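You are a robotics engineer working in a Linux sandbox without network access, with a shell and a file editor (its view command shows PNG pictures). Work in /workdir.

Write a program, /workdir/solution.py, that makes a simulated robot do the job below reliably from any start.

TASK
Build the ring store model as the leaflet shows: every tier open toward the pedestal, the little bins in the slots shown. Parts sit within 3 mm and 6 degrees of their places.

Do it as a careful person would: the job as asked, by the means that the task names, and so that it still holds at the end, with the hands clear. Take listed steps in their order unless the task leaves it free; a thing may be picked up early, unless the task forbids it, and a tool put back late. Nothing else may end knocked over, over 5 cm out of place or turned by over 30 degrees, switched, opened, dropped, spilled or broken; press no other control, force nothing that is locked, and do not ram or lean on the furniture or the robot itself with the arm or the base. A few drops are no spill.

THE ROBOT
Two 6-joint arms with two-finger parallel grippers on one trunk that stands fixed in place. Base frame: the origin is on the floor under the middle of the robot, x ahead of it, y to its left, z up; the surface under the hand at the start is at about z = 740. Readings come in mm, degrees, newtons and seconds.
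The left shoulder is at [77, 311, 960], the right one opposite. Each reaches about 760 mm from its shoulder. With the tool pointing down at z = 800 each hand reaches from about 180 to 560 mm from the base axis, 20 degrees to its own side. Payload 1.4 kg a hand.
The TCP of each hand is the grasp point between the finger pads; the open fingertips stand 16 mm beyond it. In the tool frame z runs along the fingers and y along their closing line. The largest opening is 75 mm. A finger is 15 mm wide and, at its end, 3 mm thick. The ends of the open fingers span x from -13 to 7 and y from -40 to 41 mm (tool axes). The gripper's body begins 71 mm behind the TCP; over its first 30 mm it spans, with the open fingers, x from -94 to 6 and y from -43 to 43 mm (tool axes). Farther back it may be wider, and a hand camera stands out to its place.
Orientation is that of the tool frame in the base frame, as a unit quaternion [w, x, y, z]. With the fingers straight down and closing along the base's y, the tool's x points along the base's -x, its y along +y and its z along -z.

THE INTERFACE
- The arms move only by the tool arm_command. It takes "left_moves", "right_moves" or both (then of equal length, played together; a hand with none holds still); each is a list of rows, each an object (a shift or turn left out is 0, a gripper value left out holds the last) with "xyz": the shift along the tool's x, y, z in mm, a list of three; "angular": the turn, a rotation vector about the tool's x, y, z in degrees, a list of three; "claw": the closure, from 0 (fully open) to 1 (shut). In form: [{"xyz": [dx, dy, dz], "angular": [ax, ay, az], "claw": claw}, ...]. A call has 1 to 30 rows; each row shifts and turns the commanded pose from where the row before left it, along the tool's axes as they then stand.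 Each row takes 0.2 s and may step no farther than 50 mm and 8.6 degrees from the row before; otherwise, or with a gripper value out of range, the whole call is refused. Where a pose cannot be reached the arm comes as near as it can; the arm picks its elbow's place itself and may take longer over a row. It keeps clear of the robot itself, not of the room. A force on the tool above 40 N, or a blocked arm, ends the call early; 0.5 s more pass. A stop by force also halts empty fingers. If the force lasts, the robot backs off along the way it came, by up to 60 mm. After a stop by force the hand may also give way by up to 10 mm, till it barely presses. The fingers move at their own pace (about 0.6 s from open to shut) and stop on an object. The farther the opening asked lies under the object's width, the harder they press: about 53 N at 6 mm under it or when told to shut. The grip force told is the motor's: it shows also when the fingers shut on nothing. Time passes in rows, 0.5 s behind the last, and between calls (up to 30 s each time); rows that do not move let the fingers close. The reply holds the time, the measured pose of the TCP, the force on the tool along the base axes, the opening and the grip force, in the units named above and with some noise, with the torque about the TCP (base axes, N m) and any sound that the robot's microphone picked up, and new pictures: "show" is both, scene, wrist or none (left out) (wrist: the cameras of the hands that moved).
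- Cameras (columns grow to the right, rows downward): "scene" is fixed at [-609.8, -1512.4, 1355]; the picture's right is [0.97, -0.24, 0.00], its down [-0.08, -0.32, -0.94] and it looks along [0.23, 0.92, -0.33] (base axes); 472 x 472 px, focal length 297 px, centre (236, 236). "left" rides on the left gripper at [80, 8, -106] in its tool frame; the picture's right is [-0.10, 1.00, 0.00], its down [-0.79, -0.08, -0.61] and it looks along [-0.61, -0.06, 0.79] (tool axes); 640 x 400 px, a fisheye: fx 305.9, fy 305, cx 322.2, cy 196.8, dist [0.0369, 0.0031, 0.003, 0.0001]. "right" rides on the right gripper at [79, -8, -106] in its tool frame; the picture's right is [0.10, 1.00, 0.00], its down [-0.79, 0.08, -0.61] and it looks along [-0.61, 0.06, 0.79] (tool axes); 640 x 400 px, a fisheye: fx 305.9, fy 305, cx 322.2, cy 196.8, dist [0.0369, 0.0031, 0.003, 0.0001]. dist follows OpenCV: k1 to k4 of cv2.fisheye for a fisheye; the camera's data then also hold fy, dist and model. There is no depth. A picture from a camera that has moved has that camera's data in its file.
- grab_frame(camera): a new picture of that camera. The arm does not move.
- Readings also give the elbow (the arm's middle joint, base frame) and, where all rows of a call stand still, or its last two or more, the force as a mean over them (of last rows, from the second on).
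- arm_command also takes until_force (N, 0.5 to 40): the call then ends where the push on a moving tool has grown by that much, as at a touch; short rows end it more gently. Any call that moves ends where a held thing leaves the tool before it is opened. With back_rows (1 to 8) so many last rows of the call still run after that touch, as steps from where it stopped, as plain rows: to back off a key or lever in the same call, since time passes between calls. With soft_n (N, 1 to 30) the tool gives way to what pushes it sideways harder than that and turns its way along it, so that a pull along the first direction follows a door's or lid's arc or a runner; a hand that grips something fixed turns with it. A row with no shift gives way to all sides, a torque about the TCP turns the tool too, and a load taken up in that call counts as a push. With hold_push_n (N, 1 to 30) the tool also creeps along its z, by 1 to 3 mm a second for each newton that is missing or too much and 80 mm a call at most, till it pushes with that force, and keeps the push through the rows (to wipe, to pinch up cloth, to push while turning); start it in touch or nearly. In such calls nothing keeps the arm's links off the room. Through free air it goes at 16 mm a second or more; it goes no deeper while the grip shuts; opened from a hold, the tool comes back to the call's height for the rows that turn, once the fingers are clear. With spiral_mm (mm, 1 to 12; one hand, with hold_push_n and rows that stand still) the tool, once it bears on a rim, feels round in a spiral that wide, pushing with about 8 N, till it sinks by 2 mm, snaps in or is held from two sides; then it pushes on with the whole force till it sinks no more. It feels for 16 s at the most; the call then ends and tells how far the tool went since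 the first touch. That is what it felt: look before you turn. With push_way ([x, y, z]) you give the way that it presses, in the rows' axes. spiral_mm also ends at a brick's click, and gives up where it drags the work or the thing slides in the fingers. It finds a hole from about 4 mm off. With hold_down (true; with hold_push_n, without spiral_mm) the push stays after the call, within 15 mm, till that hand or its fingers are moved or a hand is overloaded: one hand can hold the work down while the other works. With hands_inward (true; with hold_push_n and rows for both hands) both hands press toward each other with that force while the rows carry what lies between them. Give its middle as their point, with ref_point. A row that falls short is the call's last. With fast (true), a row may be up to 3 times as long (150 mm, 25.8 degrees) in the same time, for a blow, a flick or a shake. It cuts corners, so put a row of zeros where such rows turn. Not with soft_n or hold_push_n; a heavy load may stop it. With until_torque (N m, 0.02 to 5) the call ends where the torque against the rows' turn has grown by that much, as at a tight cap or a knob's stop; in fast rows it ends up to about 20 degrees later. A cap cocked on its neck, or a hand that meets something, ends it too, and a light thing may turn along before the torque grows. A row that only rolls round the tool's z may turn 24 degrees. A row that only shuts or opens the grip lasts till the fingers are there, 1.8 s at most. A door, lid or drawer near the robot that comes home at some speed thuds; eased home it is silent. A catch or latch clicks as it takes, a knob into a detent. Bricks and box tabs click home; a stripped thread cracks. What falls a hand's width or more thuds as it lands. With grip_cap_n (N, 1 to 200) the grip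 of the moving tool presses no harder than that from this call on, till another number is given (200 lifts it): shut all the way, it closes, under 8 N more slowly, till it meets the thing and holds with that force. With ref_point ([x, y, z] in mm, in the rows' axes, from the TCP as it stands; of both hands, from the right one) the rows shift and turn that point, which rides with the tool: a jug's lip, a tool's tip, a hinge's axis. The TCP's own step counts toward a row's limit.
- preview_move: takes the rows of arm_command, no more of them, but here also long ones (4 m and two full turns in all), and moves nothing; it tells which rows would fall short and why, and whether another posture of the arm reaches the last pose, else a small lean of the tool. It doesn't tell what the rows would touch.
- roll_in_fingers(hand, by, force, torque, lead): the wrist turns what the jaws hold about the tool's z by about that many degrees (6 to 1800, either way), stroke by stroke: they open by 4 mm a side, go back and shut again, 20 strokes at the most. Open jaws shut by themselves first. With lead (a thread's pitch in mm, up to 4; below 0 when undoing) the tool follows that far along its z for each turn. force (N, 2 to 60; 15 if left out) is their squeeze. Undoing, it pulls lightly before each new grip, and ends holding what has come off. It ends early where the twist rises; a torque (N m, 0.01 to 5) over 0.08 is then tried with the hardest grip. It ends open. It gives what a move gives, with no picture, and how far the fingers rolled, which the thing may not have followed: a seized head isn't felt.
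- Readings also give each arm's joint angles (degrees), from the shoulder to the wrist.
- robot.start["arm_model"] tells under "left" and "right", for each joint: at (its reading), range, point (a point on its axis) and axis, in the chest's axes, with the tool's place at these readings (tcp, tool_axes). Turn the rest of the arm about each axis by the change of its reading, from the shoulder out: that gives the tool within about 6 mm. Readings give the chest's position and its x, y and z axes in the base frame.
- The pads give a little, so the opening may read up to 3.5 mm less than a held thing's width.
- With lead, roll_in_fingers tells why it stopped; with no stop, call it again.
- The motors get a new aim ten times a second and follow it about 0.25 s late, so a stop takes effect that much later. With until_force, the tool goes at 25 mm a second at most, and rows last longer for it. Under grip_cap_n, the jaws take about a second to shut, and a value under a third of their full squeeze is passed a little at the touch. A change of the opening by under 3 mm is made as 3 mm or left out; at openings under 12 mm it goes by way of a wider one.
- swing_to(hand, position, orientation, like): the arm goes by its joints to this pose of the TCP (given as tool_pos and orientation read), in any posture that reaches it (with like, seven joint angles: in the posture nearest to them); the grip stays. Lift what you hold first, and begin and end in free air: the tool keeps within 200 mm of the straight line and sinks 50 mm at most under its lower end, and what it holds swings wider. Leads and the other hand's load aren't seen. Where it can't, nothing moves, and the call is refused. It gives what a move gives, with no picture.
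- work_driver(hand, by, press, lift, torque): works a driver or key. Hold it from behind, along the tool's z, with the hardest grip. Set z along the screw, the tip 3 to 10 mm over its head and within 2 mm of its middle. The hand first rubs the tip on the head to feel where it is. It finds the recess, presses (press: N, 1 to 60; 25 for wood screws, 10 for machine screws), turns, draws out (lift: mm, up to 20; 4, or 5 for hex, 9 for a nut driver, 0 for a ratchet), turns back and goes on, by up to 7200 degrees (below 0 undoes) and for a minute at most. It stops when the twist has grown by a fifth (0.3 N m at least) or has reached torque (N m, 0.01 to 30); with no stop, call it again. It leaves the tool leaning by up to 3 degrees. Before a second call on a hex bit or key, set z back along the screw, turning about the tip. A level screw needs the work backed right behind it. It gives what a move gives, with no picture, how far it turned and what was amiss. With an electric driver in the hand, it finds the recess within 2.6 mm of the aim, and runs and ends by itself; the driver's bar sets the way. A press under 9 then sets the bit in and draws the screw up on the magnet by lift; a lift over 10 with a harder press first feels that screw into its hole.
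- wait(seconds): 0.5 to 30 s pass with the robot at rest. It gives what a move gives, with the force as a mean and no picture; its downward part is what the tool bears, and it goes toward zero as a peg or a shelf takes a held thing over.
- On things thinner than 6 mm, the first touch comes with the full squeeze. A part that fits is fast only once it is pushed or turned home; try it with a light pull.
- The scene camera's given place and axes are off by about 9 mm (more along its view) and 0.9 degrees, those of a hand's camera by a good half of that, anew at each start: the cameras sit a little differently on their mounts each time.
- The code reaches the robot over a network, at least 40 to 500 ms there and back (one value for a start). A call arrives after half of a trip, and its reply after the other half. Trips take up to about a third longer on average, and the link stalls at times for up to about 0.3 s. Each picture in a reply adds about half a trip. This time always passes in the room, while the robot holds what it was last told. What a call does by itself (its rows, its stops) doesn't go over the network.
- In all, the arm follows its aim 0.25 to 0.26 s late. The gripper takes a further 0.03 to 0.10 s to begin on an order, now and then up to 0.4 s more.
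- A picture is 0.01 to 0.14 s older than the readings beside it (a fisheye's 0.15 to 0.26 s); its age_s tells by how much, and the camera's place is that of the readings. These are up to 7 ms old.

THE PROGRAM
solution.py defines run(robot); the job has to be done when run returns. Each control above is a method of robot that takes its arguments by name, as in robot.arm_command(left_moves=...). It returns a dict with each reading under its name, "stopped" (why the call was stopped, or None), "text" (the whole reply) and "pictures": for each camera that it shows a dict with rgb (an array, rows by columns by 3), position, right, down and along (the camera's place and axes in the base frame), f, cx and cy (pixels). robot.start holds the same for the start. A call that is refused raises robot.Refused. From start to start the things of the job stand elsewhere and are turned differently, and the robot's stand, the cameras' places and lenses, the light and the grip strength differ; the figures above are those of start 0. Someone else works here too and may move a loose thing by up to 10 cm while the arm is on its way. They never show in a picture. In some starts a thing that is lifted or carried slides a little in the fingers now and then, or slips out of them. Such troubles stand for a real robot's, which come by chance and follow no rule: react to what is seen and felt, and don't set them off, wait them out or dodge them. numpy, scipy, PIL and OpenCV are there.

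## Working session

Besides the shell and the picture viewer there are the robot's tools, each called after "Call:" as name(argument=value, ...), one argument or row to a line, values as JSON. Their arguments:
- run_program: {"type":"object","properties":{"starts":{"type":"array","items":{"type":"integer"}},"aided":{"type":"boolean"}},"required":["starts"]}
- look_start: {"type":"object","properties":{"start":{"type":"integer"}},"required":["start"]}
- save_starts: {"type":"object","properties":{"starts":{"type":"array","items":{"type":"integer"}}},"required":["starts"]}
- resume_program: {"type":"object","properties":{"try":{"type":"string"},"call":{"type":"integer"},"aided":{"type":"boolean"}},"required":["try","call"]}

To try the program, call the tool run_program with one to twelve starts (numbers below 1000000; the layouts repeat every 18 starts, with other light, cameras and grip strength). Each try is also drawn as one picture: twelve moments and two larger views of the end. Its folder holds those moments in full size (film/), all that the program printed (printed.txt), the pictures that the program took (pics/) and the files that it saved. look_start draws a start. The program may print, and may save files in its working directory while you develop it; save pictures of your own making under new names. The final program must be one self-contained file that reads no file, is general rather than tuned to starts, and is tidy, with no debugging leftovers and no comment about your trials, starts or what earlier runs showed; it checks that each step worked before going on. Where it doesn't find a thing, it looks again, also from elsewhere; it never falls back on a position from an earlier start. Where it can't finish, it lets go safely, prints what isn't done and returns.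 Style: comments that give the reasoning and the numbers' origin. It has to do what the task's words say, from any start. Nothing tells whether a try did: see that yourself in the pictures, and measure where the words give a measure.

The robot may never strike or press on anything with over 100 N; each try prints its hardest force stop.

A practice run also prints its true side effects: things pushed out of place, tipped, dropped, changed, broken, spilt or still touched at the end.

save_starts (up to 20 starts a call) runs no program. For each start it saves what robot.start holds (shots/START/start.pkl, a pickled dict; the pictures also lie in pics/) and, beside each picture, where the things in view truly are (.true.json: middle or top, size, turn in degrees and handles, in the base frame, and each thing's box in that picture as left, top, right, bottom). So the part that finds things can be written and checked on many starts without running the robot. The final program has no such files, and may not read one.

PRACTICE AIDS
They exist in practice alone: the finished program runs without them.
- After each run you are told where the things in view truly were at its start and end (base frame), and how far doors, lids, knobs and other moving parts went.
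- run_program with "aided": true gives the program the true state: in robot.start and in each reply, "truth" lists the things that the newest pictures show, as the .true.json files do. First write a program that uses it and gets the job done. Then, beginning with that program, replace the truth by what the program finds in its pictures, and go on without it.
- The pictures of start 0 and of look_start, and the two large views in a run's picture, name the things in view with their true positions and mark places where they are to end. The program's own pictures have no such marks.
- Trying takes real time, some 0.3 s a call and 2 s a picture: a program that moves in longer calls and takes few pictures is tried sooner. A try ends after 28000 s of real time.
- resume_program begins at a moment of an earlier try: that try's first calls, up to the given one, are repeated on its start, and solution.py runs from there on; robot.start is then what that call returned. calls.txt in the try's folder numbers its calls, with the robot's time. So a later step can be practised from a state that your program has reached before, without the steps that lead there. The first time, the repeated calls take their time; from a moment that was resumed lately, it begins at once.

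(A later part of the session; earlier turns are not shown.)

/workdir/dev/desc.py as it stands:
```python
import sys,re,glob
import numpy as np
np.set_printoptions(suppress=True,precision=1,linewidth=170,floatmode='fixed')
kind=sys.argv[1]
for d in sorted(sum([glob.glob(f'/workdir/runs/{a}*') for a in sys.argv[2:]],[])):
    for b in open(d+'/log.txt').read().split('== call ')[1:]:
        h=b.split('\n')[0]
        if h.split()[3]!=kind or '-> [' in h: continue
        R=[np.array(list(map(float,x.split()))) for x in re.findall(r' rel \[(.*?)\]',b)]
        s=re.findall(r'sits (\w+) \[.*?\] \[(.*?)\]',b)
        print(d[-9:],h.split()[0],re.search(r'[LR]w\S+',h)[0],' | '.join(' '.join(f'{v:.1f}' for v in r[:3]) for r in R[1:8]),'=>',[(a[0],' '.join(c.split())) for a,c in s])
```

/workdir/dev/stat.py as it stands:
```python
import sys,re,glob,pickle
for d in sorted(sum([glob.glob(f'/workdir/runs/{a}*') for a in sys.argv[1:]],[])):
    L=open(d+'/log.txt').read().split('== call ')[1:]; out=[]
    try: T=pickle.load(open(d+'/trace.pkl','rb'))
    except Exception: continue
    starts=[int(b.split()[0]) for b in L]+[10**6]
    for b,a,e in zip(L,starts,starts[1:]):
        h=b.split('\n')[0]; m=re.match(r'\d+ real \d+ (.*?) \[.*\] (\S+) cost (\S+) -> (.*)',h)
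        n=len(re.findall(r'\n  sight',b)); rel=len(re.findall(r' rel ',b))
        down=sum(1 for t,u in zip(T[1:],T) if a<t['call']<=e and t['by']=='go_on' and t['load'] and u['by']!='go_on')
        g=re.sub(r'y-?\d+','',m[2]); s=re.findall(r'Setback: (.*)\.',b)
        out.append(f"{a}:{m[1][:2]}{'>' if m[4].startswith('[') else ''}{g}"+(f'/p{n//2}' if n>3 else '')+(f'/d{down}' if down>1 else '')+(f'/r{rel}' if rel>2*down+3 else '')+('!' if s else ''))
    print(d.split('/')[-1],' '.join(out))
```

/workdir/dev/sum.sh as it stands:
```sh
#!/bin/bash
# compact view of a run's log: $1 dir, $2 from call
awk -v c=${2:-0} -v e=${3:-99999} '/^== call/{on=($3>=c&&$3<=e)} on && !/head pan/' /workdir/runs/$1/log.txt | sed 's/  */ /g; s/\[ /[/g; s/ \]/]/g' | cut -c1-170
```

```bash
cd /workdir && cat src/50_find.py src/30_vision.py
```

```text
# ---------------------------------------------------------------------------
# Finding things on the table
# ---------------------------------------------------------------------------

# For each kind: the tint in which it stands out, the grid (mm) and the turns that are tried.
Looks = namedtuple("Looks", "tint step yaws least")
LOOKS = {"base": Looks("yellow", 12, np.arange(0, 360, 6), 0.25),
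         "leaflet": Looks("grey", 6, np.arange(-15, 15.1, 1.5), 0.35),
         "bin": Looks("blue", 5, np.arange(0, 180, 12), 0.45),
         "beam": Looks("orange", 10, np.arange(0, 360, 6), 0.42),
         "figure": Looks("orange", 5, np.arange(0, 360, 12), 0.28),
         "tier": Looks("grey", 4, np.arange(0, 360, 9), 0.25),
         "sign": Looks("grey", 4, np.arange(0, 180, 9), 0.45),
         "pedestal": Looks("grey", 3, np.zeros(1), 0.35)}
LOOKS = {kind: LOOKS.get(kind) or LOOKS[rest.part]._replace(yaws=np.arange(0, 360, 9)) for kind, rest in RESTS.items()}


@lru_cache(maxsize=None)
def outlines(kind, elevation):
    """For views from every 10 degrees round a shape: 90 of the edge points that show."""
    shape, rows = SHAPES[kind], []
    for azimuth in range(0, 360, 10):
        i = shape.showing(shape.centre + (rot(2, azimuth) @ rot(1, -elevation))[:3, 0] * 300)[0]
        if kind == "base":
            i = i[shape.kinds[i] == YELLOW]
        rows.append(i[np.linspace(0, len(i) - 1, 90).astype(int)] if len(i) else np.zeros(90, int))
    return np.array(rows)


def sweep(picture, kind, spots, yaws):
    """How well the picture's edges fit the kind standing at each spot and turned by each yaw."""
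    shape, looks, eye = SHAPES[kind], LOOKS[kind], picture.pose[:3, 3]
    lines = picture.lines(looks.tint, 0.4 * looks.step)
    turns = np.array([rot(2, yaw)[:3, :3].T for yaw in yaws])
    scores = np.zeros((len(spots), len(yaws)))
    # Within a tile of 10 by 10 spots, the picture of each point moves in proportion.
    tiles = np.unique((spots - spots.min(0)) // (10 * looks.step), axis=0, return_inverse=True)[1].ravel()
    for tile in range(tiles.max() + 1):
        middle = spots[tiles == tile].mean(0)
        x, y, z = unit(eye - middle - [0, 0, shape.centre[2]])
        views = outlines(kind, 15 * round(np.arcsin(z) / RAD / 15))
        i = views[np.rint((np.arctan2(y, x) / RAD - yaws) / 10).astype(int) % 36]
        points = shape.points[i] @ turns + middle
        pixels = picture.project(points)
        u, v = np.moveaxis(unit(picture.project(points + shape.tangents[i] @ turns) - pixels), -1, 0)
        expected = np.stack([u * u - v * v, 2 * u * v], -1)
        # Edges along the commonest direction and the rest must both fit, else the table's edge would do.
        along = np.sum(expected * unit(expected.mean(1, keepdims=True)), -1, keepdims=True) > 0
        weights = [expected * part / (part.sum(1, keepdims=True) + 1) for part in (along, ~along)]
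        weights = np.stack(weights, -1).reshape(len(yaws), -1, 2).astype(np.float32)
        slopes = np.stack([picture.project(points + axis) - pixels for axis in np.eye(3)[:2]]).reshape(2, -1)
        where = (spots[tiles == tile] - middle)[:, :2].astype(np.float32) @ slopes.astype(np.float32)
        where += pixels.ravel().astype(np.float32)
        found = cv2.remap(lines, where.reshape(len(where), -1, 2), None, cv2.INTER_NEAREST)
        both = found.reshape(len(where), len(yaws), -1).transpose(1, 0, 2) @ weights
        scores[tiles == tile] = np.sqrt(both.clip(0).prod(-1)).T
    return scores


def grid(low, high, step, z):
    x, y = np.meshgrid(*[np.arange(a, b + 1e-6, step) for a, b in zip(low, high)])
    return np.stack([x.ravel(), y.ravel(), np.full(x.size, z)], 1)


def guesses(picture, kind, spots, yaws, count):
    """The best distinct poses of a sweep, with their scores."""
    scores, found = sweep(picture, kind, spots, yaws), []
    step, period = LOOKS[kind].step, SYMMETRY.get(kind, 360)
    for _ in range(count):
        i, j = np.unravel_index(scores.argmax(), scores.shape)
        found.append((scores[i, j], upright(*spots[i], yaws[j])))
        near = np.linalg.norm(spots - spots[i], axis=1) < 4.5 * step
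        scores[np.ix_(near, np.abs(wrap(yaws - yaws[j], period)) < 25)] = -1
    return found


def match(picture, kind, pose, others):
    tint = "grey" if RESTS[kind].part in ("base", "figure") else LOOKS[kind].tint
    return Edges(picture, [(SHAPES[kind], pose)], others).match(tint)


class Sighting:
    """A thing fitted to one picture, starting within `off` mm of where it is."""

    def __init__(self, picture, kind, pose, others=(), off=5.0):
        shape, middle = SHAPES[kind], shift(*SHAPES[kind].centre)
        turn = 0.01 if kind == "pedestal" else off / shape.radius / RAD
        # Far off, it is the camera that is not yet calibrated. A fallen part may lie aslant.
        reaches, tilt = (20, 14, 9, 6, 4, 3, 2), 4 if off > 15 else 0.5 if kind == RESTS[kind].part else 3
        if off <= 15:
            spans, steps = (off, off, off / 2, 0, 0, turn), (off / 4, off / 4, off / 2, 1, 1, turn / 2)
            pose = search(picture, [(shape, pose)], others, pose @ middle, spans, steps)[0] @ pose
            reaches = (4, 3, 2)
        fit = track(picture, [(shape, pose)], others, pose @ middle, (off, off, off, tilt, tilt, turn), reaches)
        self.picture, self.score, self.count = picture, fit.score, fit.count
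        self.match = match(picture, kind, fit.move @ pose, others)
        self.seen = inverse(picture.pose) @ fit.move @ pose
        # Besides the fit's own doubt: the arm's model holds to 0.7 mm and 0.2 degrees, and
        # a shape that is 0.4 mm too large or small seems nearer or farther.
        depth = apply(inverse(self.seen @ middle), [0, 0, 0]) * 0.4 / shape.radius
        doubt = np.linalg.inv(fit.information + 1e-4 * np.eye(6)) + np.diag([0.5] * 3 + [0.04] * 3)
        doubt[:3, :3] += np.outer(depth, depth)
        self.weight = np.linalg.cholesky(np.linalg.inv(doubt)).T

    @property
    def pose(self):
        return self.picture.pose @ self.seen


class Thing:
    """A part, the base or the leaflet.

    `place` is where on the model it has been built in; `failed` lists the arms and grasps that went
    wrong where it stands; `moves` counts its moves; `lost` says that it has to be looked for again.
    """

    def __init__(self, kind, pose, sightings=()):
        self.kind, self.pose, self.sightings = kind, pose, list(sightings)
        self.place, self.failed, self.moves, self.lost = None, [], 0, False

    @property
    def shape(self):
        return SHAPES[self.kind]

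    @property
    def part(self):
        return RESTS[self.kind].part

    @property
    def loose(self):
        return self.place is None and self.kind not in ("base", "leaflet")

    @property
    def item(self):
        return self.shape, self.pose

    @property
    def match(self):
        """The sightings' mean match; a thing that few pictures confirm counts for less."""
        return sum(s.match for s in self.sightings) / (len(self.sightings) + 0.2)


# How far the entries of Arm.errors are expected to be off.
ERROR_SIZES = np.array([3.0] * 6 + [0.4] * 6 + [8.0] * 3 + [1.2] * 3 + [8.0] * 3 + [0.8] * 3)


def calibrate(arms, things, pictures):
    """Finds the arms' errors and the things' places that best explain all sightings of upright things."""
    owners, sightings = zip(*[(n, s) for n, thing in enumerate(things) for s in thing.sightings])
    cameras = [pictures.index(s.picture) for s in sightings]
    middles = np.array([shift(*things[n].shape.centre) for n in owners])
    seen = np.array([s.seen for s in sightings]) @ middles
    weights = np.array([s.weight for s in sightings])

    @lru_cache(maxsize=8)
    def camera_poses(errors):
        errors = np.reshape(errors, (-1, 24))
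        return np.array([p.arm.camera_pose(p.q, p.lag, errors[arms.index(p.arm)]) for p in pictures])

    def places(x):
        return np.array([upright(a, b, t.pose[2, 3], yaw) for t, (a, b, yaw) in zip(things, x[48:].reshape(-1, 3))])

    def misses(x):
        E = inverse(places(x)[list(owners)] @ middles) @ camera_poses(tuple(x[:48]))[cameras] @ seen
        turn = (E[:, [2, 0, 1], [1, 2, 0]] - E[:, [1, 2, 0], [2, 0, 1]]) / 2 / RAD
        miss = np.einsum("nij,nj->ni", weights, np.hstack([E[:, :3, 3], turn]))
        # A sighting that misses by far is a wrong fit; it must not pull in proportion.
        miss /= (1 + np.sum(miss ** 2, 1, keepdims=True) / 16) ** 0.3
        return np.r_[miss.ravel(), x[:48] / np.tile(ERROR_SIZES, 2)]

    start = np.r_[arms[0].errors, arms[1].errors, np.ravel([[*t.pose[:2, 3], yaw_of(t.pose)] for t in things])]
    x = least_squares(misses, start, method="lm", ftol=1e-4, x_scale="jac").x
    arms[0].errors, arms[1].errors = x[:24], x[24:48]
    for thing, pose in zip(things, places(x)):
        thing.pose = pose
    for picture, pose in zip(pictures, camera_poses(tuple(x[:48]))):
        picture.pose = pose
    return misses(x)[:-48].reshape(-1, 6)


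def sight_base(picture, built=()):
    """The base in a picture whose camera may be off by several degrees, or None. `built` is in the base's frame."""
    found = guesses(picture, "base", grid((260, -360), (660, 360), 12, PLATE_Z), LOOKS["base"].yaws, 3)
    sightings = [Sighting(picture, "base", pose, [(shape, pose @ T) for shape, T in built], 20)
                 for score, pose in found if score > 0.06]
    best = max(sightings, key=lambda s: s.score, default=None)
    # Right fits score 0.7 or more; a fit that is one tower off gets about 0.55.
    return best if best and best.score > 0.67 and best.count > 300 else None


def alike(kind, a, b, within):
    return gap(a, b) < 1.5 * within and abs(wrap(yaw_of(a) - yaw_of(b), SYMMETRY.get(kind, 360))) < 14


def clear_view(picture, kind, points, others=()):
    """Which points the picture shows from near enough and from well above; the leaflet is large and upright."""
    rays = picture.pose[:3, 3] - points
    good = (np.linalg.norm(rays, axis=1) < 550) & (unit(rays)[:, 2] > 0.4) | (kind == "leaflet")
    good[good] = picture.shows(points[good], others)
    return good


def sight_all(pictures, kind, pose, others, off):
    """Sightings of a thing in the (at most four) pictures that show the most of it, the nearest first."""
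    shape = SHAPES[kind]
    points = apply(pose, shape.points[::len(shape.points) // 40])
    ranked = sorted(((clear_view(p, kind, points, others).mean(), np.linalg.norm(p.pose[:3, 3] - pose[:3, 3]), n)
                     for n, p in enumerate(pictures)), key=lambda view: -view[0] ** 2 / view[1])
    return [Sighting(pictures[n], kind, pose, others, off) for share, _, n in ranked[:4] if share > 0.4]


def free_spots(spots, kind, known):
    """Spots where a thing of this kind could stand without running into a known one."""
    shape = SHAPES[kind]
    room = 0 if kind == "beam" else 0.8 * np.minimum(-shape.low, shape.high)[:2].min()
    for thing in known:
        local = apply(inverse(thing.pose), spots)
        outside = np.maximum(thing.shape.low - local, local - thing.shape.high)[:, :2].max(1)
        if thing.kind == "base" and (np.abs(local[:, 2]) < 1).all():
            spots = spots[outside < 0]
        elif thing.kind != "beam":
            spots = spots[outside > room]
    return spots


def candidates(kind, count, pictures, known, area):
    """Things of a kind that the pictures may show at these spots; there are at most `count` real ones."""
    shape, looks, others, proposals = SHAPES[kind], LOOKS[kind], [thing.item for thing in known], []
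    # Each spot is tried in the four nearest pictures that show it.
    middles = area + shape.centre * UP
    ranges = np.array([np.where(clear_view(p, kind, middles), np.linalg.norm(middles - p.pose[:3, 3], axis=1), np.inf)
                       for p in pictures])
    for picture, near in zip(pictures, np.isfinite(ranges) & (ranges <= np.sort(ranges, 0)[:4][-1])):
        spots = area[near]
        # Only spots with edges about them are worth a sweep.
        busy = cv2.blur(np.linalg.norm(picture.lines(looks.tint, 0.4 * looks.step), axis=2), (41, 41))
        u, v = picture.project(spots + shape.centre * UP).astype(int).T
        spots = spots[busy[v, u] > (0.05 if looks.tint == "grey" else 0.01)]
        if len(spots):
            proposals += [(*guess, picture) for guess in guesses(picture, kind, spots, looks.yaws, 3 * count + 2)]
    tried, found = [], []
    for _, pose, picture in sorted(proposals, key=lambda proposal: -proposal[0]):
        if len(tried) < 20 + 10 * count and not any(alike(kind, pose, other, looks.step) for other in tried):
            tried.append(pose)
            first = Sighting(picture, kind, pose, others, 1.2 * looks.step)
            if first.match > 0.8 * looks.least and not any(alike(kind, first.pose, t.pose, 6) for t in found):
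                # A tier looks much the same when turned half round, so both ways compete.
                for turn in (0, 180) if kind == "tier" else (0,):
                    found.append(Thing(kind, levelled(first.pose @ rot(2, turn), pose[2, 3])))
                    found[-1].sightings = sight_all(pictures, kind, found[-1].pose, others, 6) or [first][turn:]
    return found


def find(kinds, count, pictures, known, low, high, levels=(TABLE_Z,)):
    """Up to `count` more things of these kinds between two corners of the table."""
    found, best = [], []
    for kind, level in product(kinds, levels):
        area = free_spots(grid(low, high, LOOKS[kind].step, level), kind, known)
        if len(area):
            found += candidates(kind, count, pictures, known, area)
    for thing in sorted(found, key=lambda thing: -thing.match):
        apart = all(gap(thing.pose, other.pose) > 1.1 * thing.shape.radius for other in best)
        if len(best) < count and thing.match > LOOKS[thing.kind].least and apart:
            best.append(thing)
    return best


def calibrate_eye(arm, pictures):
    """Finds where the fingers stand before the camera; only they stay sharp in the median of the pictures."""
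    picture = copy(pictures[0])
    picture.rgb, picture.cover = np.median([p.rgb for p in pictures], 0), []
    picture.grain /= 2
    fingers, hand = finger_shape(round(OPEN)), picture.hand
    body = [(Shape([box(-102, 16, -70, 70, -95, -45)], spacing=50), hand)]
    hand = search(picture, [(fingers, hand)], body, hand, (12, 10, 12, 0, 0, 0), (1.5, 1, 1.5, 1, 1, 1))[0] @ hand
    fit = track(picture, [(fingers, hand)], body, hand, (3, 3, 3, 0.25, 0.25, 0.25), (4, 3, 2))
    arm.eye = inverse(fit.move @ hand) @ picture.pose
    return fit.score


def read_bin_plan(sightings):
    """The sticker's blue squares by level and tower, or None if no picture shows them all."""
    squares = np.array([[x, y, 0] for y in STICKER_ROWS for x in STICKER_COLUMNS])
    shades = []
    for sighting in sightings:
        points = apply(sighting.pose, squares)
        if clear_view(sighting.picture, "base", points).all():
            rgb = sighting.picture.sample(sighting.picture.project(points)[None])[0]
            shades.append(rgb @ TINTS["blue"] / (rgb.mean(1) + 10))
    # Blue squares have a shade of 0.7 or more, white ones stay under 0.15 in any light.
    return (np.median(shades, 0) > 0.35).reshape(3, 3) if shades else None


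# ---------------------------------------------------------------------------
# Pictures, and fitting the shapes' edges to them
# ---------------------------------------------------------------------------

# Weights of red, green and blue that bring out each colour and leave grey at zero.
TINTS = {"blue": (-0.5, -0.5, 1), "orange": (1, -0.8, -0.2), "yellow": (-0.7, 1.7, -1)}


class Picture:
    """A hand camera's fisheye picture, with the arm's state when it was taken."""

    def __init__(self, arm):
        data = arm.reply["pictures"][arm.name]
        self.arm, self.q, self.lag = arm, arm.q, arm.aim - arm.q
        self.pose = arm.camera_pose(self.q, self.lag, arm.errors)
        self.cover = [finger_shape(round(arm.width)), HAND_BODY]
        self.maps = {}
        self.focal = np.array([data["f"], data["fy"]])
        self.centre = np.array([data["cx"], data["cy"]])
        self.dist = np.asarray(data["dist"])
        self.rgb = cv2.GaussianBlur(np.asarray(data["rgb"], np.float32), (0, 0), 0.6)
        # Most of a picture is plain, so the smaller steps between neighbours measure its grain.
        steps = np.diff(cv2.blur(self.rgb[:200, 100:-100], (1, 3)), axis=1)
        self.grain = max(np.percentile(np.sqrt((steps ** 2).mean(2)), 35), 0.3)

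    @property
    def hand(self):
        return self.pose @ inverse(self.arm.eye)

    def bulge(self, angle):
        a, (k1, k2, k3, k4) = angle * angle, self.dist
        return 1 + a * (k1 + a * (k2 + a * (k3 + a * k4)))

    def project(self, points):
        seen = apply(inverse(self.pose), points)
        off = np.hypot(seen[..., 0], seen[..., 1]) + 1e-9
        angle = np.arctan2(off, seen[..., 2])
        return self.centre + self.focal * seen[..., :2] * (angle * self.bulge(angle) / off)[..., None]

    def inside(self, pixels):
        height, width = self.rgb.shape[:2]
        u, v = pixels[..., 0], pixels[..., 1]
        # The lens's circle of 345 px cuts off the corners.
        return ((u > 4) & (u < width - 5) & (v > 4) & (v < height - 5)
                & (np.linalg.norm(pixels - self.centre, axis=-1) < 335))

    def sample(self, pixels):
        pixels = pixels.astype(np.float32)
        return cv2.remap(self.rgb, pixels[..., 0], pixels[..., 1], cv2.INTER_LINEAR, borderMode=cv2.BORDER_REPLICATE)

    def shows(self, points, others=()):
        """Which points lie in the picture and behind neither the hand nor the others."""
        shown = self.inside(self.project(points))
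        if not shown.any():
            return shown
        # Only things near the bundle of rays need a closer look.
        eye, middle = self.pose[:3, 3], points[shown].mean(0)
        spread, way = np.linalg.norm(points[shown] - middle, axis=1).max(), middle - eye
        for shape, T in [*((shape, self.hand) for shape in self.cover), *others]:
            to = apply(T, shape.centre) - eye
            off = to - way * min(max(to @ way / (way @ way), 0), 1)
            if off @ off > (spread + shape.radius) ** 2:
                continue
            back = inverse(T)
            shown[shown] = ~shape.hides(apply(back, eye), apply(back, points[shown]), 0.6)
        return shown

    def lines(self, tint, blur):
        """The picture's edges in one tint, as vectors at twice their angle, so that clutter cancels when blurred."""
        if (tint, blur) not in self.maps:
            light = self.rgb.mean(2) + 10
            if tint == "grey":
                shade, faint = np.log(light), 0.02
            else:
                shade, faint = self.rgb @ np.float32(TINTS[tint]) / light, 0.03
                shade = (shade - np.median(shade) - 0.05).clip(0)
            shade = cv2.GaussianBlur(shade, (0, 0), 0.7)
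            down, right = np.gradient(shade)
            noise = self.grain / cv2.blur(light, (9, 9))
            vectors = np.dstack([down * down - right * right, -2 * down * right])
            vectors /= (down * down + right * right + faint ** 2 + noise ** 2)[..., None]
            self.maps[tint, blur] = cv2.GaussianBlur(vectors, (0, 0), blur)
        return self.maps[tint, blur]


class Edges:
    """The edge points of placed shapes (pairs of shape and pose) that a picture should show."""

    def __init__(self, picture, items, others=()):
        found = []
        for n, (shape, T) in enumerate(items):
            i, outward = shape.showing(apply(inverse(T), picture.pose[:3, 3]))
            keep = picture.shows(apply(T, shape.points[i] + 0.25 * outward), [*items[:n], *items[n + 1:], *others])
            i, R = i[keep], T[:3, :3].T
            found.append((apply(T, shape.points[i]), shape.tangents[i] @ R, outward[keep] @ R, shape.kinds[i]))
        self.picture = picture
        self.points, self.tangents, outward, self.kinds = map(np.concatenate, zip(*found))
        self.pixels = picture.project(self.points)
        self.along = unit(picture.project(self.points + 0.2 * self.tangents) - self.pixels)
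        across = self.along[:, ::-1] * [-1, 1]
        out = np.sum((picture.project(self.points + 0.2 * outward) - self.pixels) * across, 1)
        self.across = across * np.where(out < 0, -1, 1)[:, None]

    def __len__(self):
        return len(self.points)

    def peaks(self, reach):
        """Across each edge point, every half pixel within reach: where an edge lies and how strong it is."""
        offsets = np.arange(-reach - 2.5, reach + 2.6, 0.5)
        line = self.pixels[:, None] + offsets[None, :, None] * self.across[:, None]
        profile = sum(self.picture.sample(line + a * self.along[:, None]) for a in (-1.5, 0, 1.5)) / 3
        step = profile[:, 5:-3] - profile[:, 3:-5]
        y = profile @ np.float32([0.7, 0.7, -1.1])
        ridge = (y[:, 3:-5] + y[:, 4:-4] + y[:, 5:-3]) / 3 - (y[:, :-8] + y[:, 8:]) / 2
        kinds = self.kinds[:, None]
        strength = np.where(kinds == YELLOW, ridge, np.where(kinds == BLUE, (step[..., 0] - step[..., 2]) / 2,
                                                             np.sqrt((step * step).mean(2)))).clip(0)
        a, b, c = strength[:, :-2], strength[:, 1:-1], strength[:, 2:]
        peak = (b > a) & (b >= c)
        where = offsets[5:-5] + np.where(peak, 0.25 * (a - c) / np.minimum(a - 2 * b + c, -1e-6), 0)
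        b = np.where(peak, b, 0)
        # A peak counts as far as it stands out of the grain and compares with the strongest near it.
        worth = b ** 2 / (b ** 2 + (4 * self.picture.grain) ** 2) * np.sqrt(b / (b.max(1, keepdims=True) + 1e-6))
        return where, worth

    def match(self, tint):
        """How well edges of the right direction lie at the points: 0 in clutter, 1 at best."""
        if len(self) < 12:
            return 0.0
        found = cv2.remap(self.picture.lines(tint, 0.7), self.pixels[None].astype(np.float32), None, cv2.INTER_LINEAR)[0]
        u, v = self.along.T
        return float(np.mean(found[:, 0] * (u * u - v * v) + found[:, 1] * 2 * u * v))

    def slopes(self, frame):
        """Pixels across each edge per mm and degree that the shapes move in the frame's axes."""
        G = np.stack([np.sum((self.picture.project(self.points + 0.05 * axis) - self.pixels) * self.across, 1)
                      for axis in frame[:3, :3].T], 1) / 0.05
        return np.hstack([G, np.cross(apply(inverse(frame), self.points), G) * RAD])


Fit = namedtuple("Fit", "move score count information")


def track(picture, items, others, frame, slack, reaches=(6, 3, 2)):
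    """Moves the items as one body onto the picture's edges.

    `slack` is how far they may be off (mm and degrees, in the frame's axes).
    The score is the share of their edge points that the picture confirms.
    """
    prior = np.diag(1 / np.asarray(slack, float) ** 2)
    x, move = np.zeros(6), np.eye(4)
    for reach in reaches:
        edges = Edges(picture, [(shape, move @ T) for shape, T in items], others)
        if len(edges) < 12:
            return Fit(np.eye(4), 0.0, 0, np.zeros((6, 6)))
        where, worth = edges.peaks(reach)
        J, step = edges.slopes(frame @ shift(*x[:3])), np.zeros(6)
        for width in np.geomspace(reach / 2, max(reach / 5, 0.6), 8):
            miss = where - (J @ step)[:, None]
            share = worth * np.exp(-0.5 * (miss / width) ** 2)
            total = share.sum(1)
            miss = (share * miss).sum(1) / (total + 1e-9)
            weight = total / (total + 0.15) / (2 * width) ** 2
            information = (J.T * weight) @ J
            step += np.linalg.solve(information + prior, (J.T * weight) @ miss - prior @ (x + step))
        x += step
        move = frame @ from_vector(x) @ inverse(frame)
    return Fit(move, float(np.mean(total / (total + 0.15))), len(edges), information)


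def search(picture, items, others, frame, spans, steps):
    """The best move of the items on a grid of small shifts and turns; tracking alone can lock onto a wrong edge."""
    edges = Edges(picture, items, others)
    if len(edges) < 12:
        return np.eye(4), 0.0
    grid = np.stack(np.meshgrid(*[np.arange(-a, a + 1e-6, b) for a, b in zip(spans, steps)]), -1).reshape(-1, 6)
    some = slice(None, None, 1 + len(edges) // 250)
    offsets = grid.astype(np.float32) @ edges.slopes(frame)[some].T.astype(np.float32)
    reach = int(min(np.abs(offsets).max() + 3, 45))
    worth = edges.peaks(reach)[1][some].astype(np.float32)
    table = np.minimum(6 * cv2.GaussianBlur(worth, (0, 0), 2.4, sigmaY=0.01), 1)
    table -= 0.5 * table.mean(1, keepdims=True)
    columns = np.clip(np.rint((offsets + reach) * 2).astype(int), 0, table.shape[1] - 1)
    scores = table[np.arange(len(table)), columns].mean(1)
    return frame @ from_vector(grid[scores.argmax()]) @ inverse(frame), float(scores.max())
```

```bash
cd /workdir && dev/sum.sh 034_start18 245 300 | head -60; echo; dev/sum.sh 034_start20 377 378 | head -70; python dev/desc.py bin 032 034
```

```text
== call 245 real 419 bin [284. -415. 141.] Rw16y-90p-10 cost 1.1 -> bin 2 of the right tower 
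 sight 0.84 moved [-0.5 -0.4 1.2 -0.3]
 sight 0.71 moved [-0.5 0.6 -1.2 0.3]
 grip 28 16.3 0.0
 254 rel [-3.5 -2. 77.2 1.1 1.1 0.6] site [-2.2 -0.1 1.2] 0.51 load 0.69 [-0. -0.1 0.8] f [-2. -1. 1.]
 257 rel [-2.1 -0. 46. 0.3 0.7 -0.3] site [-0.1 -0.7 0.2] 0.53 load 0.71 [0.1 0. 0.2] f [0. -1. 2.]
 258 rel [-0.7 -3.8 13.4 -5.6 0.2 -0.4] site [-0.3 -0.9 0.] 0.54 load 0.71 [-0.2 -0.8 -5.8] f [2. 1. 1.]
 261 rel [-1.2 1.3 43.4 -0.1 0.1 -0.2] site [-1.3 -0.4 0.4] 0.49 load 0.72 [-0.2 0.6 -0.2] f [1. -1. 2.]
 262 rel [-1.8 3.1 20.6 0.6 0.5 -0.5] site [-0.9 -0.6 0.3] 0.49 load 0.72 [-0. 0. 0.1] f [1. 0. 4.]
 265 rel [-0.1 -0.1 44.6 0.4 -0.6 0.1] site [0.1 -0.7 0.1] 0.50 load 0.67 [0.2 -0.2 0.3] f [2. 0. 2.]
 266 rel [-1. -0.1 17.2 0.3 -0.4 0.1] site [-0.3 -1. 0.1] 0.51 load 0.66 [-0.1 0.3 -0.3] f [1. -1. 2.]
 267 rel [-0.2 -0.8 3.4 0.2 -0.7 0.1] site [0.7 -1.3 -0.3] 0.49 load 0.69 [-0. 0. -0.3] f [2. 2. 5.]
 grip 1.0 0.0 8.4
 sits False [2.8 0.5 0.8] [2.2 1. 0.5 0.8] site 0.51
 sight 0.69 moved [0. 0. 0. 0.]
!! Setback: a bin is not where it was.
 cand bin [624. 76. 740. 1.] 0.00 n1 1s
 cand bin [563. -27. 754. 17.] 0.50 n1 0s
 cand bin on its left [524. -159. 740. -102.] 0.04 n2 1s
 cand bin on its left [565. -24. 754. 69.] 0.58 n1 0s
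 cand bin on its back [599. -219. 740. 142.] 0.21 n3 1s
 cand bin on its back [519. -113. 754. -38.] 0.00 n3 1s
 cand bin upside down [548. -164. 740. 55.] 0.01 n2 1s
 cand bin upside down [520. -106. 754. 174.] 0.00 n3 0s
 cand bin on its back [561. -74. 754. -121.] 0.05 n4 1s
 cand bin [514. -133. 740. 80.] 0.54 n1 0s
 cand bin [566. -29. 754. 145.] 0.46 n1 0s
 cand bin on its left [614. 23. 740. 143.] 0.38 n1 0s
 cand bin on its left [566. -15. 754. -116.] 0.60 n1 0s
 cand bin on its back [511. -104. 754. -41.] 0.59 n1 0s
 cand bin upside down [574. -17. 754. 129.] 0.64 n1 0s
 cand bin [575. -21. 754. 55.] 0.19 n2 0s
 cand bin on its left [611. 19. 740. 142.] 0.17 n2 0s
 cand bin on its left [580. -20. 754. -111.] 0.00 n2 0s
 cand bin upside down [607. 2. 740. 82.] 0.00 n2 0s
 cand bin upside down [582. -18. 754. 58.] 0.00 n1 0s
 cand bin on its left [404. 141. 754. -176.] 0.27 n2 0s
 cand bin on its back [562. -79. 754. 4.] 0.42 n1 0s
 cand bin upside down [417. 119. 754. 178.] 0.57 n2 0s
 cand bin on its left [432. 119. 754. 93.] 0.18 n4 0s
 cand bin on its back [411. 121. 754. 10.] 0.20 n4 0s
 cand bin upside down [409. 125. 754. -2.] 0.41 n4 0s
 cand bin on its back [565. -82. 754. -167.] 0.33 n1 0s
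 cand bin on its left [393. 117. 754. 89.] 0.30 n1 0s
 cand bin upside down [403. 130. 754. -0.] 0.29 n2 0s
 seek bin 369 -> None
Traceback (most recent call last):
 File "<string>", line 88, in dev_run
 File "/workdir/src/60_task.py", line 442, in build
 self.attempt(self.next_move(part, self.missing(step)))
 ~~~~~~~~~~~~^^^^^^^^^^^^^^^^^^^^^^^^^^^^^^^^^^^^^^^^^^
 File "/workdir/src/60_task.py", line 403, in attempt
 self.find_lost()
 ~~~~~~~~~~~~~~^^
 File "/workdir/src/60_task.py", line 410, in find_lost
 raise Failed(f"a {thing.part} is nowhere to be found on the table")
<run_path>.Failed: a bin is nowhere to be found on the table

!! EXC Failed('a bin is nowhere to be found on the table')
!! calls 369 real 662 missing ['bin 2 of the right tower', 'tier 3 of the left tower', 'tier 3 of the middle tower']

== call 377 real 589 bin [227. -369. 31.] Rw16y-90p-15 cost 1.0 -> bin 3 of the middle tower 
 sight 0.89 moved [-3.6 -2.3 -0.2 -0.2]
 sight 0.77 moved [1.2 0.1 -0.7 -0.1]
 grip 28 16.2 0.0
 385 rel [0.2 5.5 69. 0.7 -0.1 0.5] site [-0.8 -2.5 -0.9] 0.56 load 0.73 [0.5 -0.9 0.2] f [0. -1. 1.]
 390 rel [-1.3 1.4 41.8 -0.5 0.3 0.2] site [-1. -2.6 -0.3] 0.58 load 0.75 [0.1 0.1 -0.1] f [-1. -1. 2.]
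 391 rel [-1.7 2.3 18. -0.4 0.3 0.3] site [-0.8 -2.3 -0.4] 0.59 load 0.75 [0.1 -0.1 0.1] f [-0. -2. 2.]
 396 rel [0.5 -0.3 43.3 -0.2 0.2 -0.1] site [-0.6 -2.6 -0.3] 0.59 load 0.73 [-0.3 0.8 0.1] f [-0. -2. 2.]
 397 rel [-0.2 0. 15.8 -0.2 0.4 0.] site [-0.9 -2.4 -0.4] 0.59 load 0.74 [0.2 -0.4 0.1] f [0. -1. 3.]
 398 rel [-0.4 0.6 2.6 -0.1 1. -0.1] site [-1.3 -2.2 -0.4] 0.60 load 0.68 [0.1 -0. -0.1] f [0. -2. 5.]
 grip 1.0 0.0 12.7
 sits False [0.7 3.3 0.3] [0.6 0.2 3.1 0.] site 0.58
 sight 0.68 moved [-0.8 -3.5 -0. -0.3]
 sight 0.72 moved [-0.5 1.2 -0.4 0.]
 grip 28 17.5 0.1
 408 rel [-2.7 4.9 68.5 0.5 1. 1.2] site [0. -2.7 -0.9] 0.57 load 0.70 [-0.6 0.9 0.6] f [1. -0. 2.]
 410 rel [0.5 0. 43.2 -0.5 0.5 -0.] site [-0.8 -2.6 -0.4] 0.59 load 0.72 [0.1 -0. 0.1] f [0. -1. 2.]
 411 rel [1.4 0.2 16.7 -0.3 0.6 -0.1] site [-0.8 -1.9 -0.4] 0.59 load 0.71 [0. -0.1 0.2] f [-1. -1. 2.]
 412 rel [0.3 0.2 1.3 -0.4 1.3 -0.5] site [-1.3 -2. -0.2] 0.60 load 0.69 [-0.1 0.1 -0.1] f [2. -1. 5.]
 grip 1.0 0.0 0.1
 sits False [1.5 3.5 1.] [1.3 -0.7 3. 0.2] site 0.58
 sight 0.75 moved [-1. -3. -0.4 -0.6]
 sight 0.72 moved [0.1 1. -0. 0.]
 grip 28 16.5 0.0
 421 rel [-1.4 4.4 68.8 0.7 1.2 1.2] site [-0.6 -3.3 -0.9] 0.56 load 0.71 [-0.3 0.5 0.7] f [-1. -1. 1.]
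 424 rel [-0.6 -1.6 42.5 0.3 0.7 -0.5] site [-0.7 -2.1 -0.3] 0.58 load 0.73 [-0.1 0.4 0.4] f [-0. -1. 2.]
 425 rel [0.2 -1.3 15.2 0.4 1. -0.7] site [-0.6 -1.8 -0.] 0.59 load 0.74 [-0. -0. 0.2] f [1. -1. 3.]
 426 rel [-1. -1.2 1.4 0.4 1.1 -0.8] site [-1. -2.4 -0.1] 0.58 load 0.71 [0. 0. -0.] f [1. -0. 3.]
 grip 1.0 0.0 6.6
 sits False [1.8 3.4 0.7] [-0.2 -1.7 3.1 -0.3] site 0.57
 sight 0.74 moved [-0.7 -3.8 -1.3 -0.8]
 sight 0.74 moved [0.2 1.7 0.1 0.4]
 grip 28 15.8 0.0
!! Setback: the bin 3 of the middle tower does not go home.
 grip 1.0 0.0 18.8
 sight 0.84 moved [0.9 1.9 2.8 -1.3]
2_start14 70 Rw16y-90p5  => []
2_start14 78 Rw16y-90p5 1.0 0.4 46.6 | 1.8 0.2 16.4 | 0.0 0.4 44.4 | 0.3 0.4 15.5 | -0.7 0.7 1.7 => [('T', '-0.5 0.7 1.7 -1.8')]
2_start14 100 Rw16y-90p25 -2.0 -0.3 41.3 | -1.4 -2.4 22.4 | -0.7 1.6 44.2 | -0.2 0.3 16.3 | 0.3 -0.6 1.4 => [('T', '0.3 -1. 0.9 1.2')]
2_start14 171 Rw16y-90p5 1.6 0.4 46.2 | 0.9 1.0 15.0 | 1.7 0.6 0.7 => [('T', '1.5 0.9 1.2 -0.4')]
2_start14 185 Rw16y-90p30 0.9 -0.0 43.5 | 1.8 -0.5 17.0 | -0.8 -1.1 44.7 | -0.4 -0.8 17.6 | -0.0 -0.6 0.9 => [('T', '0. -0.4 0.8 0.7')]
2_start14 292 Rw16y-90p-5 -1.1 -0.4 43.6 | -0.4 -1.0 17.0 | 0.6 -0.5 1.6 => [('T', '-0.6 -0.6 1.7 -0.9')]
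2_start14 320 Rw16y-90p30 1.0 -1.4 46.0 | 0.8 -0.4 16.4 | 0.3 0.0 0.7 => [('T', '0.5 0.5 0.9 0.6')]
2_start14 351 Lw16y-90p20 -1.4 -0.2 43.1 | -0.8 0.3 16.6 | -1.6 -0.5 2.1 | -1.6 -0.6 1.7 => [('T', '-1.7 -0.2 0.8 0.9')]
2_start15 98 Rw16y-90p15 1.3 -0.1 45.3 | 1.0 0.5 16.5 | 0.7 0.6 2.4 | 0.7 0.7 2.3 | 0.3 0.2 44.0 | 0.2 1.3 16.2 | 0.6 0.9 2.3 => [('T', '1.6 0.3 0.9 -0.5')]
2_start15 122 Lw16y90p15 0.4 0.8 41.9 | 1.4 1.2 18.3 | -1.7 -0.6 43.9 | -0.1 -0.2 15.1 | 0.3 -0.3 2.4 => [('T', '0.3 -0.4 0.9 0.7')]
2_start15 220 Rw16y90p20 0.7 -0.9 43.3 | 0.7 -1.6 17.2 | -0.2 0.9 43.1 | -0.4 0.2 16.9 | -0.3 -0.0 1.0 => [('T', '-0.1 -0.3 0.8 -0.3')]
2_start15 245 Lw16y90p25 -0.2 1.8 44.3 | 0.6 2.3 18.5 | 0.4 1.5 46.3 | 0.6 1.4 15.5 | 0.2 0.3 0.3 => [('T', '0.1 0.3 0.7 -0.1')]
2_start15 343 Rw16y-90p40 -1.8 -0.7 45.3 | -1.3 -1.4 16.7 | -0.2 -0.3 45.7 | 0.3 -1.1 18.4 | 0.7 -0.8 0.8 => [('T', '0.8 -1.1 1. 1.1')]
2_start15 370 Rw16y-90p-10 -0.7 0.7 45.8 | 1.3 -0.4 13.5 | 2.0 -0.6 0.2 => [('T', '1.6 -1. 0.3 -0.6')]
2_start15 388 Rw16y-90p40 -1.5 -0.5 45.3 | -0.8 -1.3 16.6 | 0.1 -2.0 0.2 => [('T', '1. -0.5 0.6 0.5')]
2_start16 87 Rw16y-90p10 1.9 -1.7 44.4 | 0.4 -0.0 43.0 | 0.3 0.2 16.7 | 0.8 0.1 1.3 => [('T', '0.3 0.1 1.1 -1.')]
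2_start16 109 Rw16y-90p15 0.9 -1.1 44.1 | 1.1 -1.1 16.9 | 1.5 -0.5 2.8 | 1.5 -0.6 2.5 | -0.3 -0.5 43.4 | -0.0 -1.2 17.0 | 0.0 -0.9 2.5 => [('T', '1.1 -0.6 1.3 0.')]
2_start16 211 Rw16y-90p10 0.1 0.1 43.1 | 0.9 0.7 16.6 | 0.4 1.1 0.9 => [('T', '0.2 1.4 1.2 -1.4')]
2_start16 226 Rw16y-90p15 1.5 -1.3 45.2 | 0.9 -1.6 16.6 | 0.4 0.2 43.9 | 0.6 0.0 16.0 | 1.0 -0.7 1.6 => [('T', '1.1 -0.7 0. -0.1')]
2_start16 311 Rw16y90p15 -1.6 0.8 45.5 | -1.3 0.1 16.8 | -1.2 -0.2 0.6 => [('T', '-1. -0.2 0.9 -1.2')]
2_start16 338 Rw16y-90p15 1.2 -1.2 44.4 | 1.2 -1.1 18.0 | 1.0 -0.5 0.2 => [('T', '1.1 -0.5 0.6 -0.8')]
2_start16 367 Rw16y-90p20 1.7 -0.1 45.1 | 2.1 0.1 17.2 | 0.0 -1.7 41.9 | 0.3 -1.4 18.1 | 0.4 -2.2 1.1 => [('T', '0.4 -0.7 0.5 0.')]
2_start25 84 Rw16y-90p10 1.1 -1.0 44.2 | 1.1 -1.4 14.9 | 1.5 0.5 45.7 | 2.0 0.2 16.5 | -0.8 1.3 42.8 | 1.7 0.1 18.1 | 0.3 0.6 0.8 => [('T', '0.3 0.9 1.2 -0.4')]
2_start25 107 Rw16y-90p20 -0.9 -1.4 44.1 | -0.6 -2.7 16.4 | -1.1 2.6 42.2 | -0.7 1.3 17.6 | -0.6 -0.6 1.9 => [('T', '-0.7 -0.7 1.1 0.2')]
2_start25 184 Rw16y90p10 -1.0 1.3 43.0 | -2.1 1.4 16.5 | -0.0 -0.1 43.3 | -0.0 -0.5 15.9 | -0.2 -0.5 0.4 => [('T', '-0.3 -0.7 0.7 -0.7')]
2_start25 204 Rw16y-90p30 0.9 -0.7 42.4 | 1.6 -0.7 17.4 | 0.6 -0.4 44.0 | 1.8 -1.1 16.9 | -1.3 0.7 43.7 | -0.9 0.8 15.8 | 0.3 -0.6 0.1 => [('T', '0.1 -0.3 0.3 0.1')]
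2_start25 309 Rw16y-90p0 0.7 -1.0 44.9 | 0.6 -0.6 15.4 | 0.9 -0.5 0.7 => [('T', '0.8 -0.4 1.2 -0.1')]
2_start25 324 Lw16y-90p-15 1.6 -0.1 43.7 | 0.6 -0.4 16.6 | 0.1 -2.2 3.8 | -0.5 0.8 42.7 | -1.2 0.4 16.5 | -2.2 0.6 6.4 | 0.6 0.2 43.1 => [('F', '-2.6 -1.2 1.5 -0.4'), ('T', '0.8 1.2 1.2 -0.7')]
2_start25 410 Rw16y90p20 0.4 0.6 43.5 | -0.6 1.4 17.1 | -0.2 2.0 1.8 => [('T', '-0.5 -0.2 0.6 -0.')]
4_start18 92 Rw16y-90p30 2.5 -1.5 47.7 | 0.2 0.1 46.2 | 1.8 0.6 16.4 | -1.3 0.5 40.2 | 0.6 0.0 22.1 | 1.7 -0.2 0.9 => [('T', '1.6 -0.2 0.9 -0.1')]
4_start18 114 Lw16y-90p10 -0.8 -1.4 43.0 | -3.1 -3.0 21.9 | 0.1 -0.4 44.4 | -0.7 -0.9 17.4 | -0.3 -0.6 0.9 => [('T', '-0.3 -0.4 1.1 -0.1')]
4_start18 223 Rw16y-90p40 1.0 -0.5 46.0 | 1.5 -0.5 17.7 | -0.5 0.7 43.1 | 0.5 0.9 18.1 | 0.8 0.8 0.4 => [('T', '1.5 0.8 0.7 0.9')]
4_start18 245 Rw16y-90p-10 -2.1 -0.0 46.0 | -0.7 -3.8 13.4 | -1.2 1.3 43.4 | -1.8 3.1 20.6 | -0.1 -0.1 44.6 | -1.0 -0.1 17.2 | -0.2 -0.8 3.4 => [('F', '2.2 1. 0.5 0.8')]
4_start19 108 Rw16y-90p20 2.2 0.8 48.5 | 3.2 0.5 19.4 | 0.8 1.1 46.7 | 1.5 0.7 16.1 | 2.0 0.4 1.7 => [('T', '1.8 0.4 0.9 -1.')]
4_start19 128 Lw16y90p40 -0.5 0.9 42.4 | 0.4 1.1 18.5 | -0.2 0.2 0.7 => [('T', '0.2 0.4 0.8 -1.3')]
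4_start19 303 Rw16y-90p30 3.3 -0.6 47.8 | -1.3 1.0 42.7 | 0.3 0.6 18.4 | 0.7 0.8 0.9 => [('T', '0.8 0.4 0.7 0.6')]
4_start19 325 Rw16y-90p40 -0.1 -0.9 48.3 | -0.2 0.8 15.7 | 0.6 0.7 0.6 => [('T', '1.8 -0.4 0.7 0.5')]
4_start19 439 Rw16y-90p40 0.6 -0.8 47.7 | 0.8 -0.4 17.1 | 1.2 -1.0 0.5 => [('T', '1.6 -0.9 0.5 0.6')]
4_start19 457 Rw16y-90p40 -0.8 -2.8 48.1 | 0.5 0.4 42.7 | 0.7 -1.8 18.9 | -1.0 1.6 42.1 | -0.1 1.3 19.1 | 0.4 0.2 0.8 => [('T', '0.5 -0.2 0.6 0.5')]
4_start19 493 Rw16y-90p30 1.9 -0.6 46.7 | 3.1 -0.6 17.5 | -2.0 -0.1 41.3 | -0.9 -0.2 19.0 | -0.5 1.1 0.9 => [('T', '-0.6 0.6 0.3 -0.')]
4_start20 101 Rw16y-90p10 -1.2 0.5 42.5 | 0.2 0.1 16.3 | -0.4 0.0 1.2 => [('T', '-1. 0.3 1. -1.2')]
4_start20 116 Rw16y-90p10 0.5 -0.7 43.3 | 0.9 0.2 15.2 | 1.8 1.7 1.0 | 1.2 -0.1 42.9 | 1.6 -0.9 16.6 | 0.8 -0.0 43.3 | 1.3 0.6 16.3 => [('T', '1. 1.4 1.4 -1.')]
4_start20 190 Rw16y-90p10 0.4 -1.1 45.0 | 1.7 -1.1 15.8 | 0.2 -0.3 42.6 | 0.4 -0.7 16.1 | 1.6 -0.1 0.6 => [('T', '1.2 0.1 1.1 -0.3')]
4_start20 210 Rw16y-90p10 -0.2 -1.1 42.9 | -0.5 -2.4 16.8 | 0.7 1.6 44.6 | 1.6 1.3 17.5 | -0.3 -1.3 43.8 | 1.7 -1.0 16.5 | 0.3 -0.5 43.3 => [('T', '1.4 0.4 1.3 -0.4')]
4_start20 329 Rw16y-90p10 -0.1 -0.2 41.8 | 0.9 -0.9 15.7 | 1.6 0.3 0.2 => [('T', '1.1 0.6 1.4 -1.')]
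4_start20 342 Rw16y-90p10 -0.1 -0.6 43.1 | 1.3 -1.2 19.6 | -0.6 0.8 44.5 | 0.0 0.4 17.3 | -1.9 1.2 0.7 => [('T', '-1.5 1.7 0.9 -0.7')]
4_start20 377 Rw16y-90p-15 -1.3 1.4 41.8 | -1.7 2.3 18.0 | 0.5 -0.3 43.3 | -0.2 0.0 15.8 | -0.4 0.6 2.6 | -2.7 4.9 68.5 | 0.5 0.0 43.2 => [('F', '0.6 0.2 3.1 0.'), ('F', '1.3 -0.7 3. 0.2'), ('F', '-0.2 -1.7 3.1 -0.3')]
4_start20 442 Rw16y90p5 1.6 0.4 46.2 | 1.9 1.1 15.8 | 0.4 0.2 45.2 | -0.6 -0.4 14.7 | 0.4 -0.1 1.1 => [('T', '1.4 -0.4 0.9 -1.1')]
4_start22 69 Rw16y-90p10 -1.0 -3.9 46.1 | 0.2 0.6 42.6 | 0.3 -0.9 17.7 | 0.3 -1.0 0.7 => [('T', '0.3 -0.6 1.3 -0.6')]
4_start22 85 Rw16y-90p5 1.6 -1.2 45.2 | 1.8 -1.2 16.3 | -0.1 -0.2 43.5 | -0.1 0.1 15.9 | -0.7 0.4 0.9 => [('T', '-1.3 0.8 0.8 -1.3')]
4_start22 151 Rw16y-90p5 1.8 -0.7 44.8 | 1.8 -0.4 17.4 | -0.6 -0.6 44.0 | -0.3 -0.7 16.3 | -0.7 0.0 0.6 => [('T', '-0.2 -0.5 1.3 -0.5')]
4_start22 170 Rw16y90p5 -0.8 0.1 41.9 | -1.1 1.0 18.0 | -1.3 1.0 0.3 => [('T', '-1.6 1. 0.8 -0.5')]
4_start22 270 Rw16y-90p15 -1.4 -0.4 41.0 | -1.4 -1.3 18.8 | -0.6 1.0 40.2 | -0.4 -0.3 20.2 | 0.5 -1.0 2.5 => [('T', '0.4 0.7 1.6 -0.2')]
4_start22 292 Rw16y90p5 -0.2 0.6 42.5 | 0.1 -1.2 17.4 | 0.3 -1.5 0.5 => [('T', '0.4 -1.5 0.5 -1.9')]
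4_start22 308 Rw16y-90p15 -0.6 -2.1 43.7 | 0.0 -2.7 17.6 | -0.3 0.2 43.3 | 0.5 0.9 18.2 | 0.6 0.7 0.5 => [('T', '0.3 1.1 0.8 -0.4')]
```

```bash
cd /workdir && dev/sum.sh 034_start19 180 181 | grep -v cand | head -30; ls runs/034_start19/m | tr '\n' ' '; python dev/stat.py 034
```

```text
== call 180 real 320 tier [345. 200. -15.] Rw58y90p30 cost 0.2 -> tier 2 of the right tower 
 sight 0.60 moved [-3. 1.7 0.6 0.3]
 sight 0.63 moved [-1. 0.2 0.4 0.4]
 grip 0 56.8 16.2
!! Setback: the tier does not show in the fingers.
 grip 74 73.9 0.0
 sight -0.03 moved [-0. -0. 0. -0.]
!! Setback: a tier is not where it was.
 seek tier 215 -> ('tier on its back', array([477., -241., 740., -45.]), 0.43)
024.jpg 036.jpg 051.jpg 072.jpg 086.jpg 108.jpg 128.jpg 145.jpg 166.jpg 180.jpg 215.jpg 227.jpg 243.jpg 271.jpg 284.jpg 303.jpg 325.jpg 341.jpg 364.jpg 375.jpg 400.jpg 415.jpg 439.jpg 457.jpg 481.jpg 493.jpg 517.jpg 538.jpg 554.jpg 571.jpg 034_start18 24:tiLw58p20! 31:tiLw58p20 48:tiRw58p30 70:tiLw58p30 92:biRw16p30/d2 114:biLw16p10/d2 133:tiLw44p20 152:ti>Lw58p10 164:tiLw58p35/r6 189:ti>Lw58p10 202:tiLw58p30 223:biRw16p40/d2 245:biRw16p-10/d3!
034_start19 24:pe>Lw31p45 36:tiLw58p25 51:tiLw58p35 72:ti>Lw58p10 86:tiRw58p30 108:biRw16p20/d2 128:biLw16p40 145:tiLw58p25 166:ti>Lw58p10 180:tiRw58p30! 215:ti>Rw39p0 227:ti>Lw58p50 243:tiLw58p40 271:ti>Lw58p10 284:tiRw58p35 303:biRw16p30 325:biRw16p40 341:tiLw58p-10 364:ti>Lw44p35 375:tiLw58p45 400:ti>Lw44p40 415:tiLw58p40 439:biRw16p40 457:biRw16p40/d2 481:bi>Rw56p45 493:biRw16p30/d2 517:beLw9p35 538:siRw60p20 554:peLw31p10 571:fiRw18p10
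034_start20 24:ti>Rw44p-20 37:tiRw58p10 61:tiRw58p10 79:tiRw58p0 101:biRw16p10 116:biRw16p10/d3 143:tiRw58p0 160:tiRw44p20 174:tiRw44p40 190:biRw16p10/d2 210:biRw16p10/d6 254:tiRw58p40 271:tiLw44p40 295:ti>Lw58p10 308:tiRw58p20 329:biRw16p10 342:biRw16p10/d2 364:bi>Rw56p-20 377:biRw16p-15/p4/d5/r14! 442:biRw16p5/d2 463:be>Lw9p-10 483:beRw9p10 505:siRw60p-10 520:peRw31p-10 540:fiRw18p0
034_start22 24:tiRw58p10 39:tiRw58p-10 54:tiRw58p35 69:biRw16p10 85:biRw16p5/d2 104:tiRw44p20 121:tiRw44p-10 137:tiRw58p45 151:biRw16p5/d2 170:biRw16p5 187:tiLw44p45 203:ti>Lw58p10 217:tiRw58p20 235:ti>Lw58p-10 247:tiRw58p20 270:biRw16p15/d2 292:biRw16p5 308:biRw16p15/d2 330:beLw9p40 349:siRw5p20 367:peRw31p10 381:fiRw18p45
```

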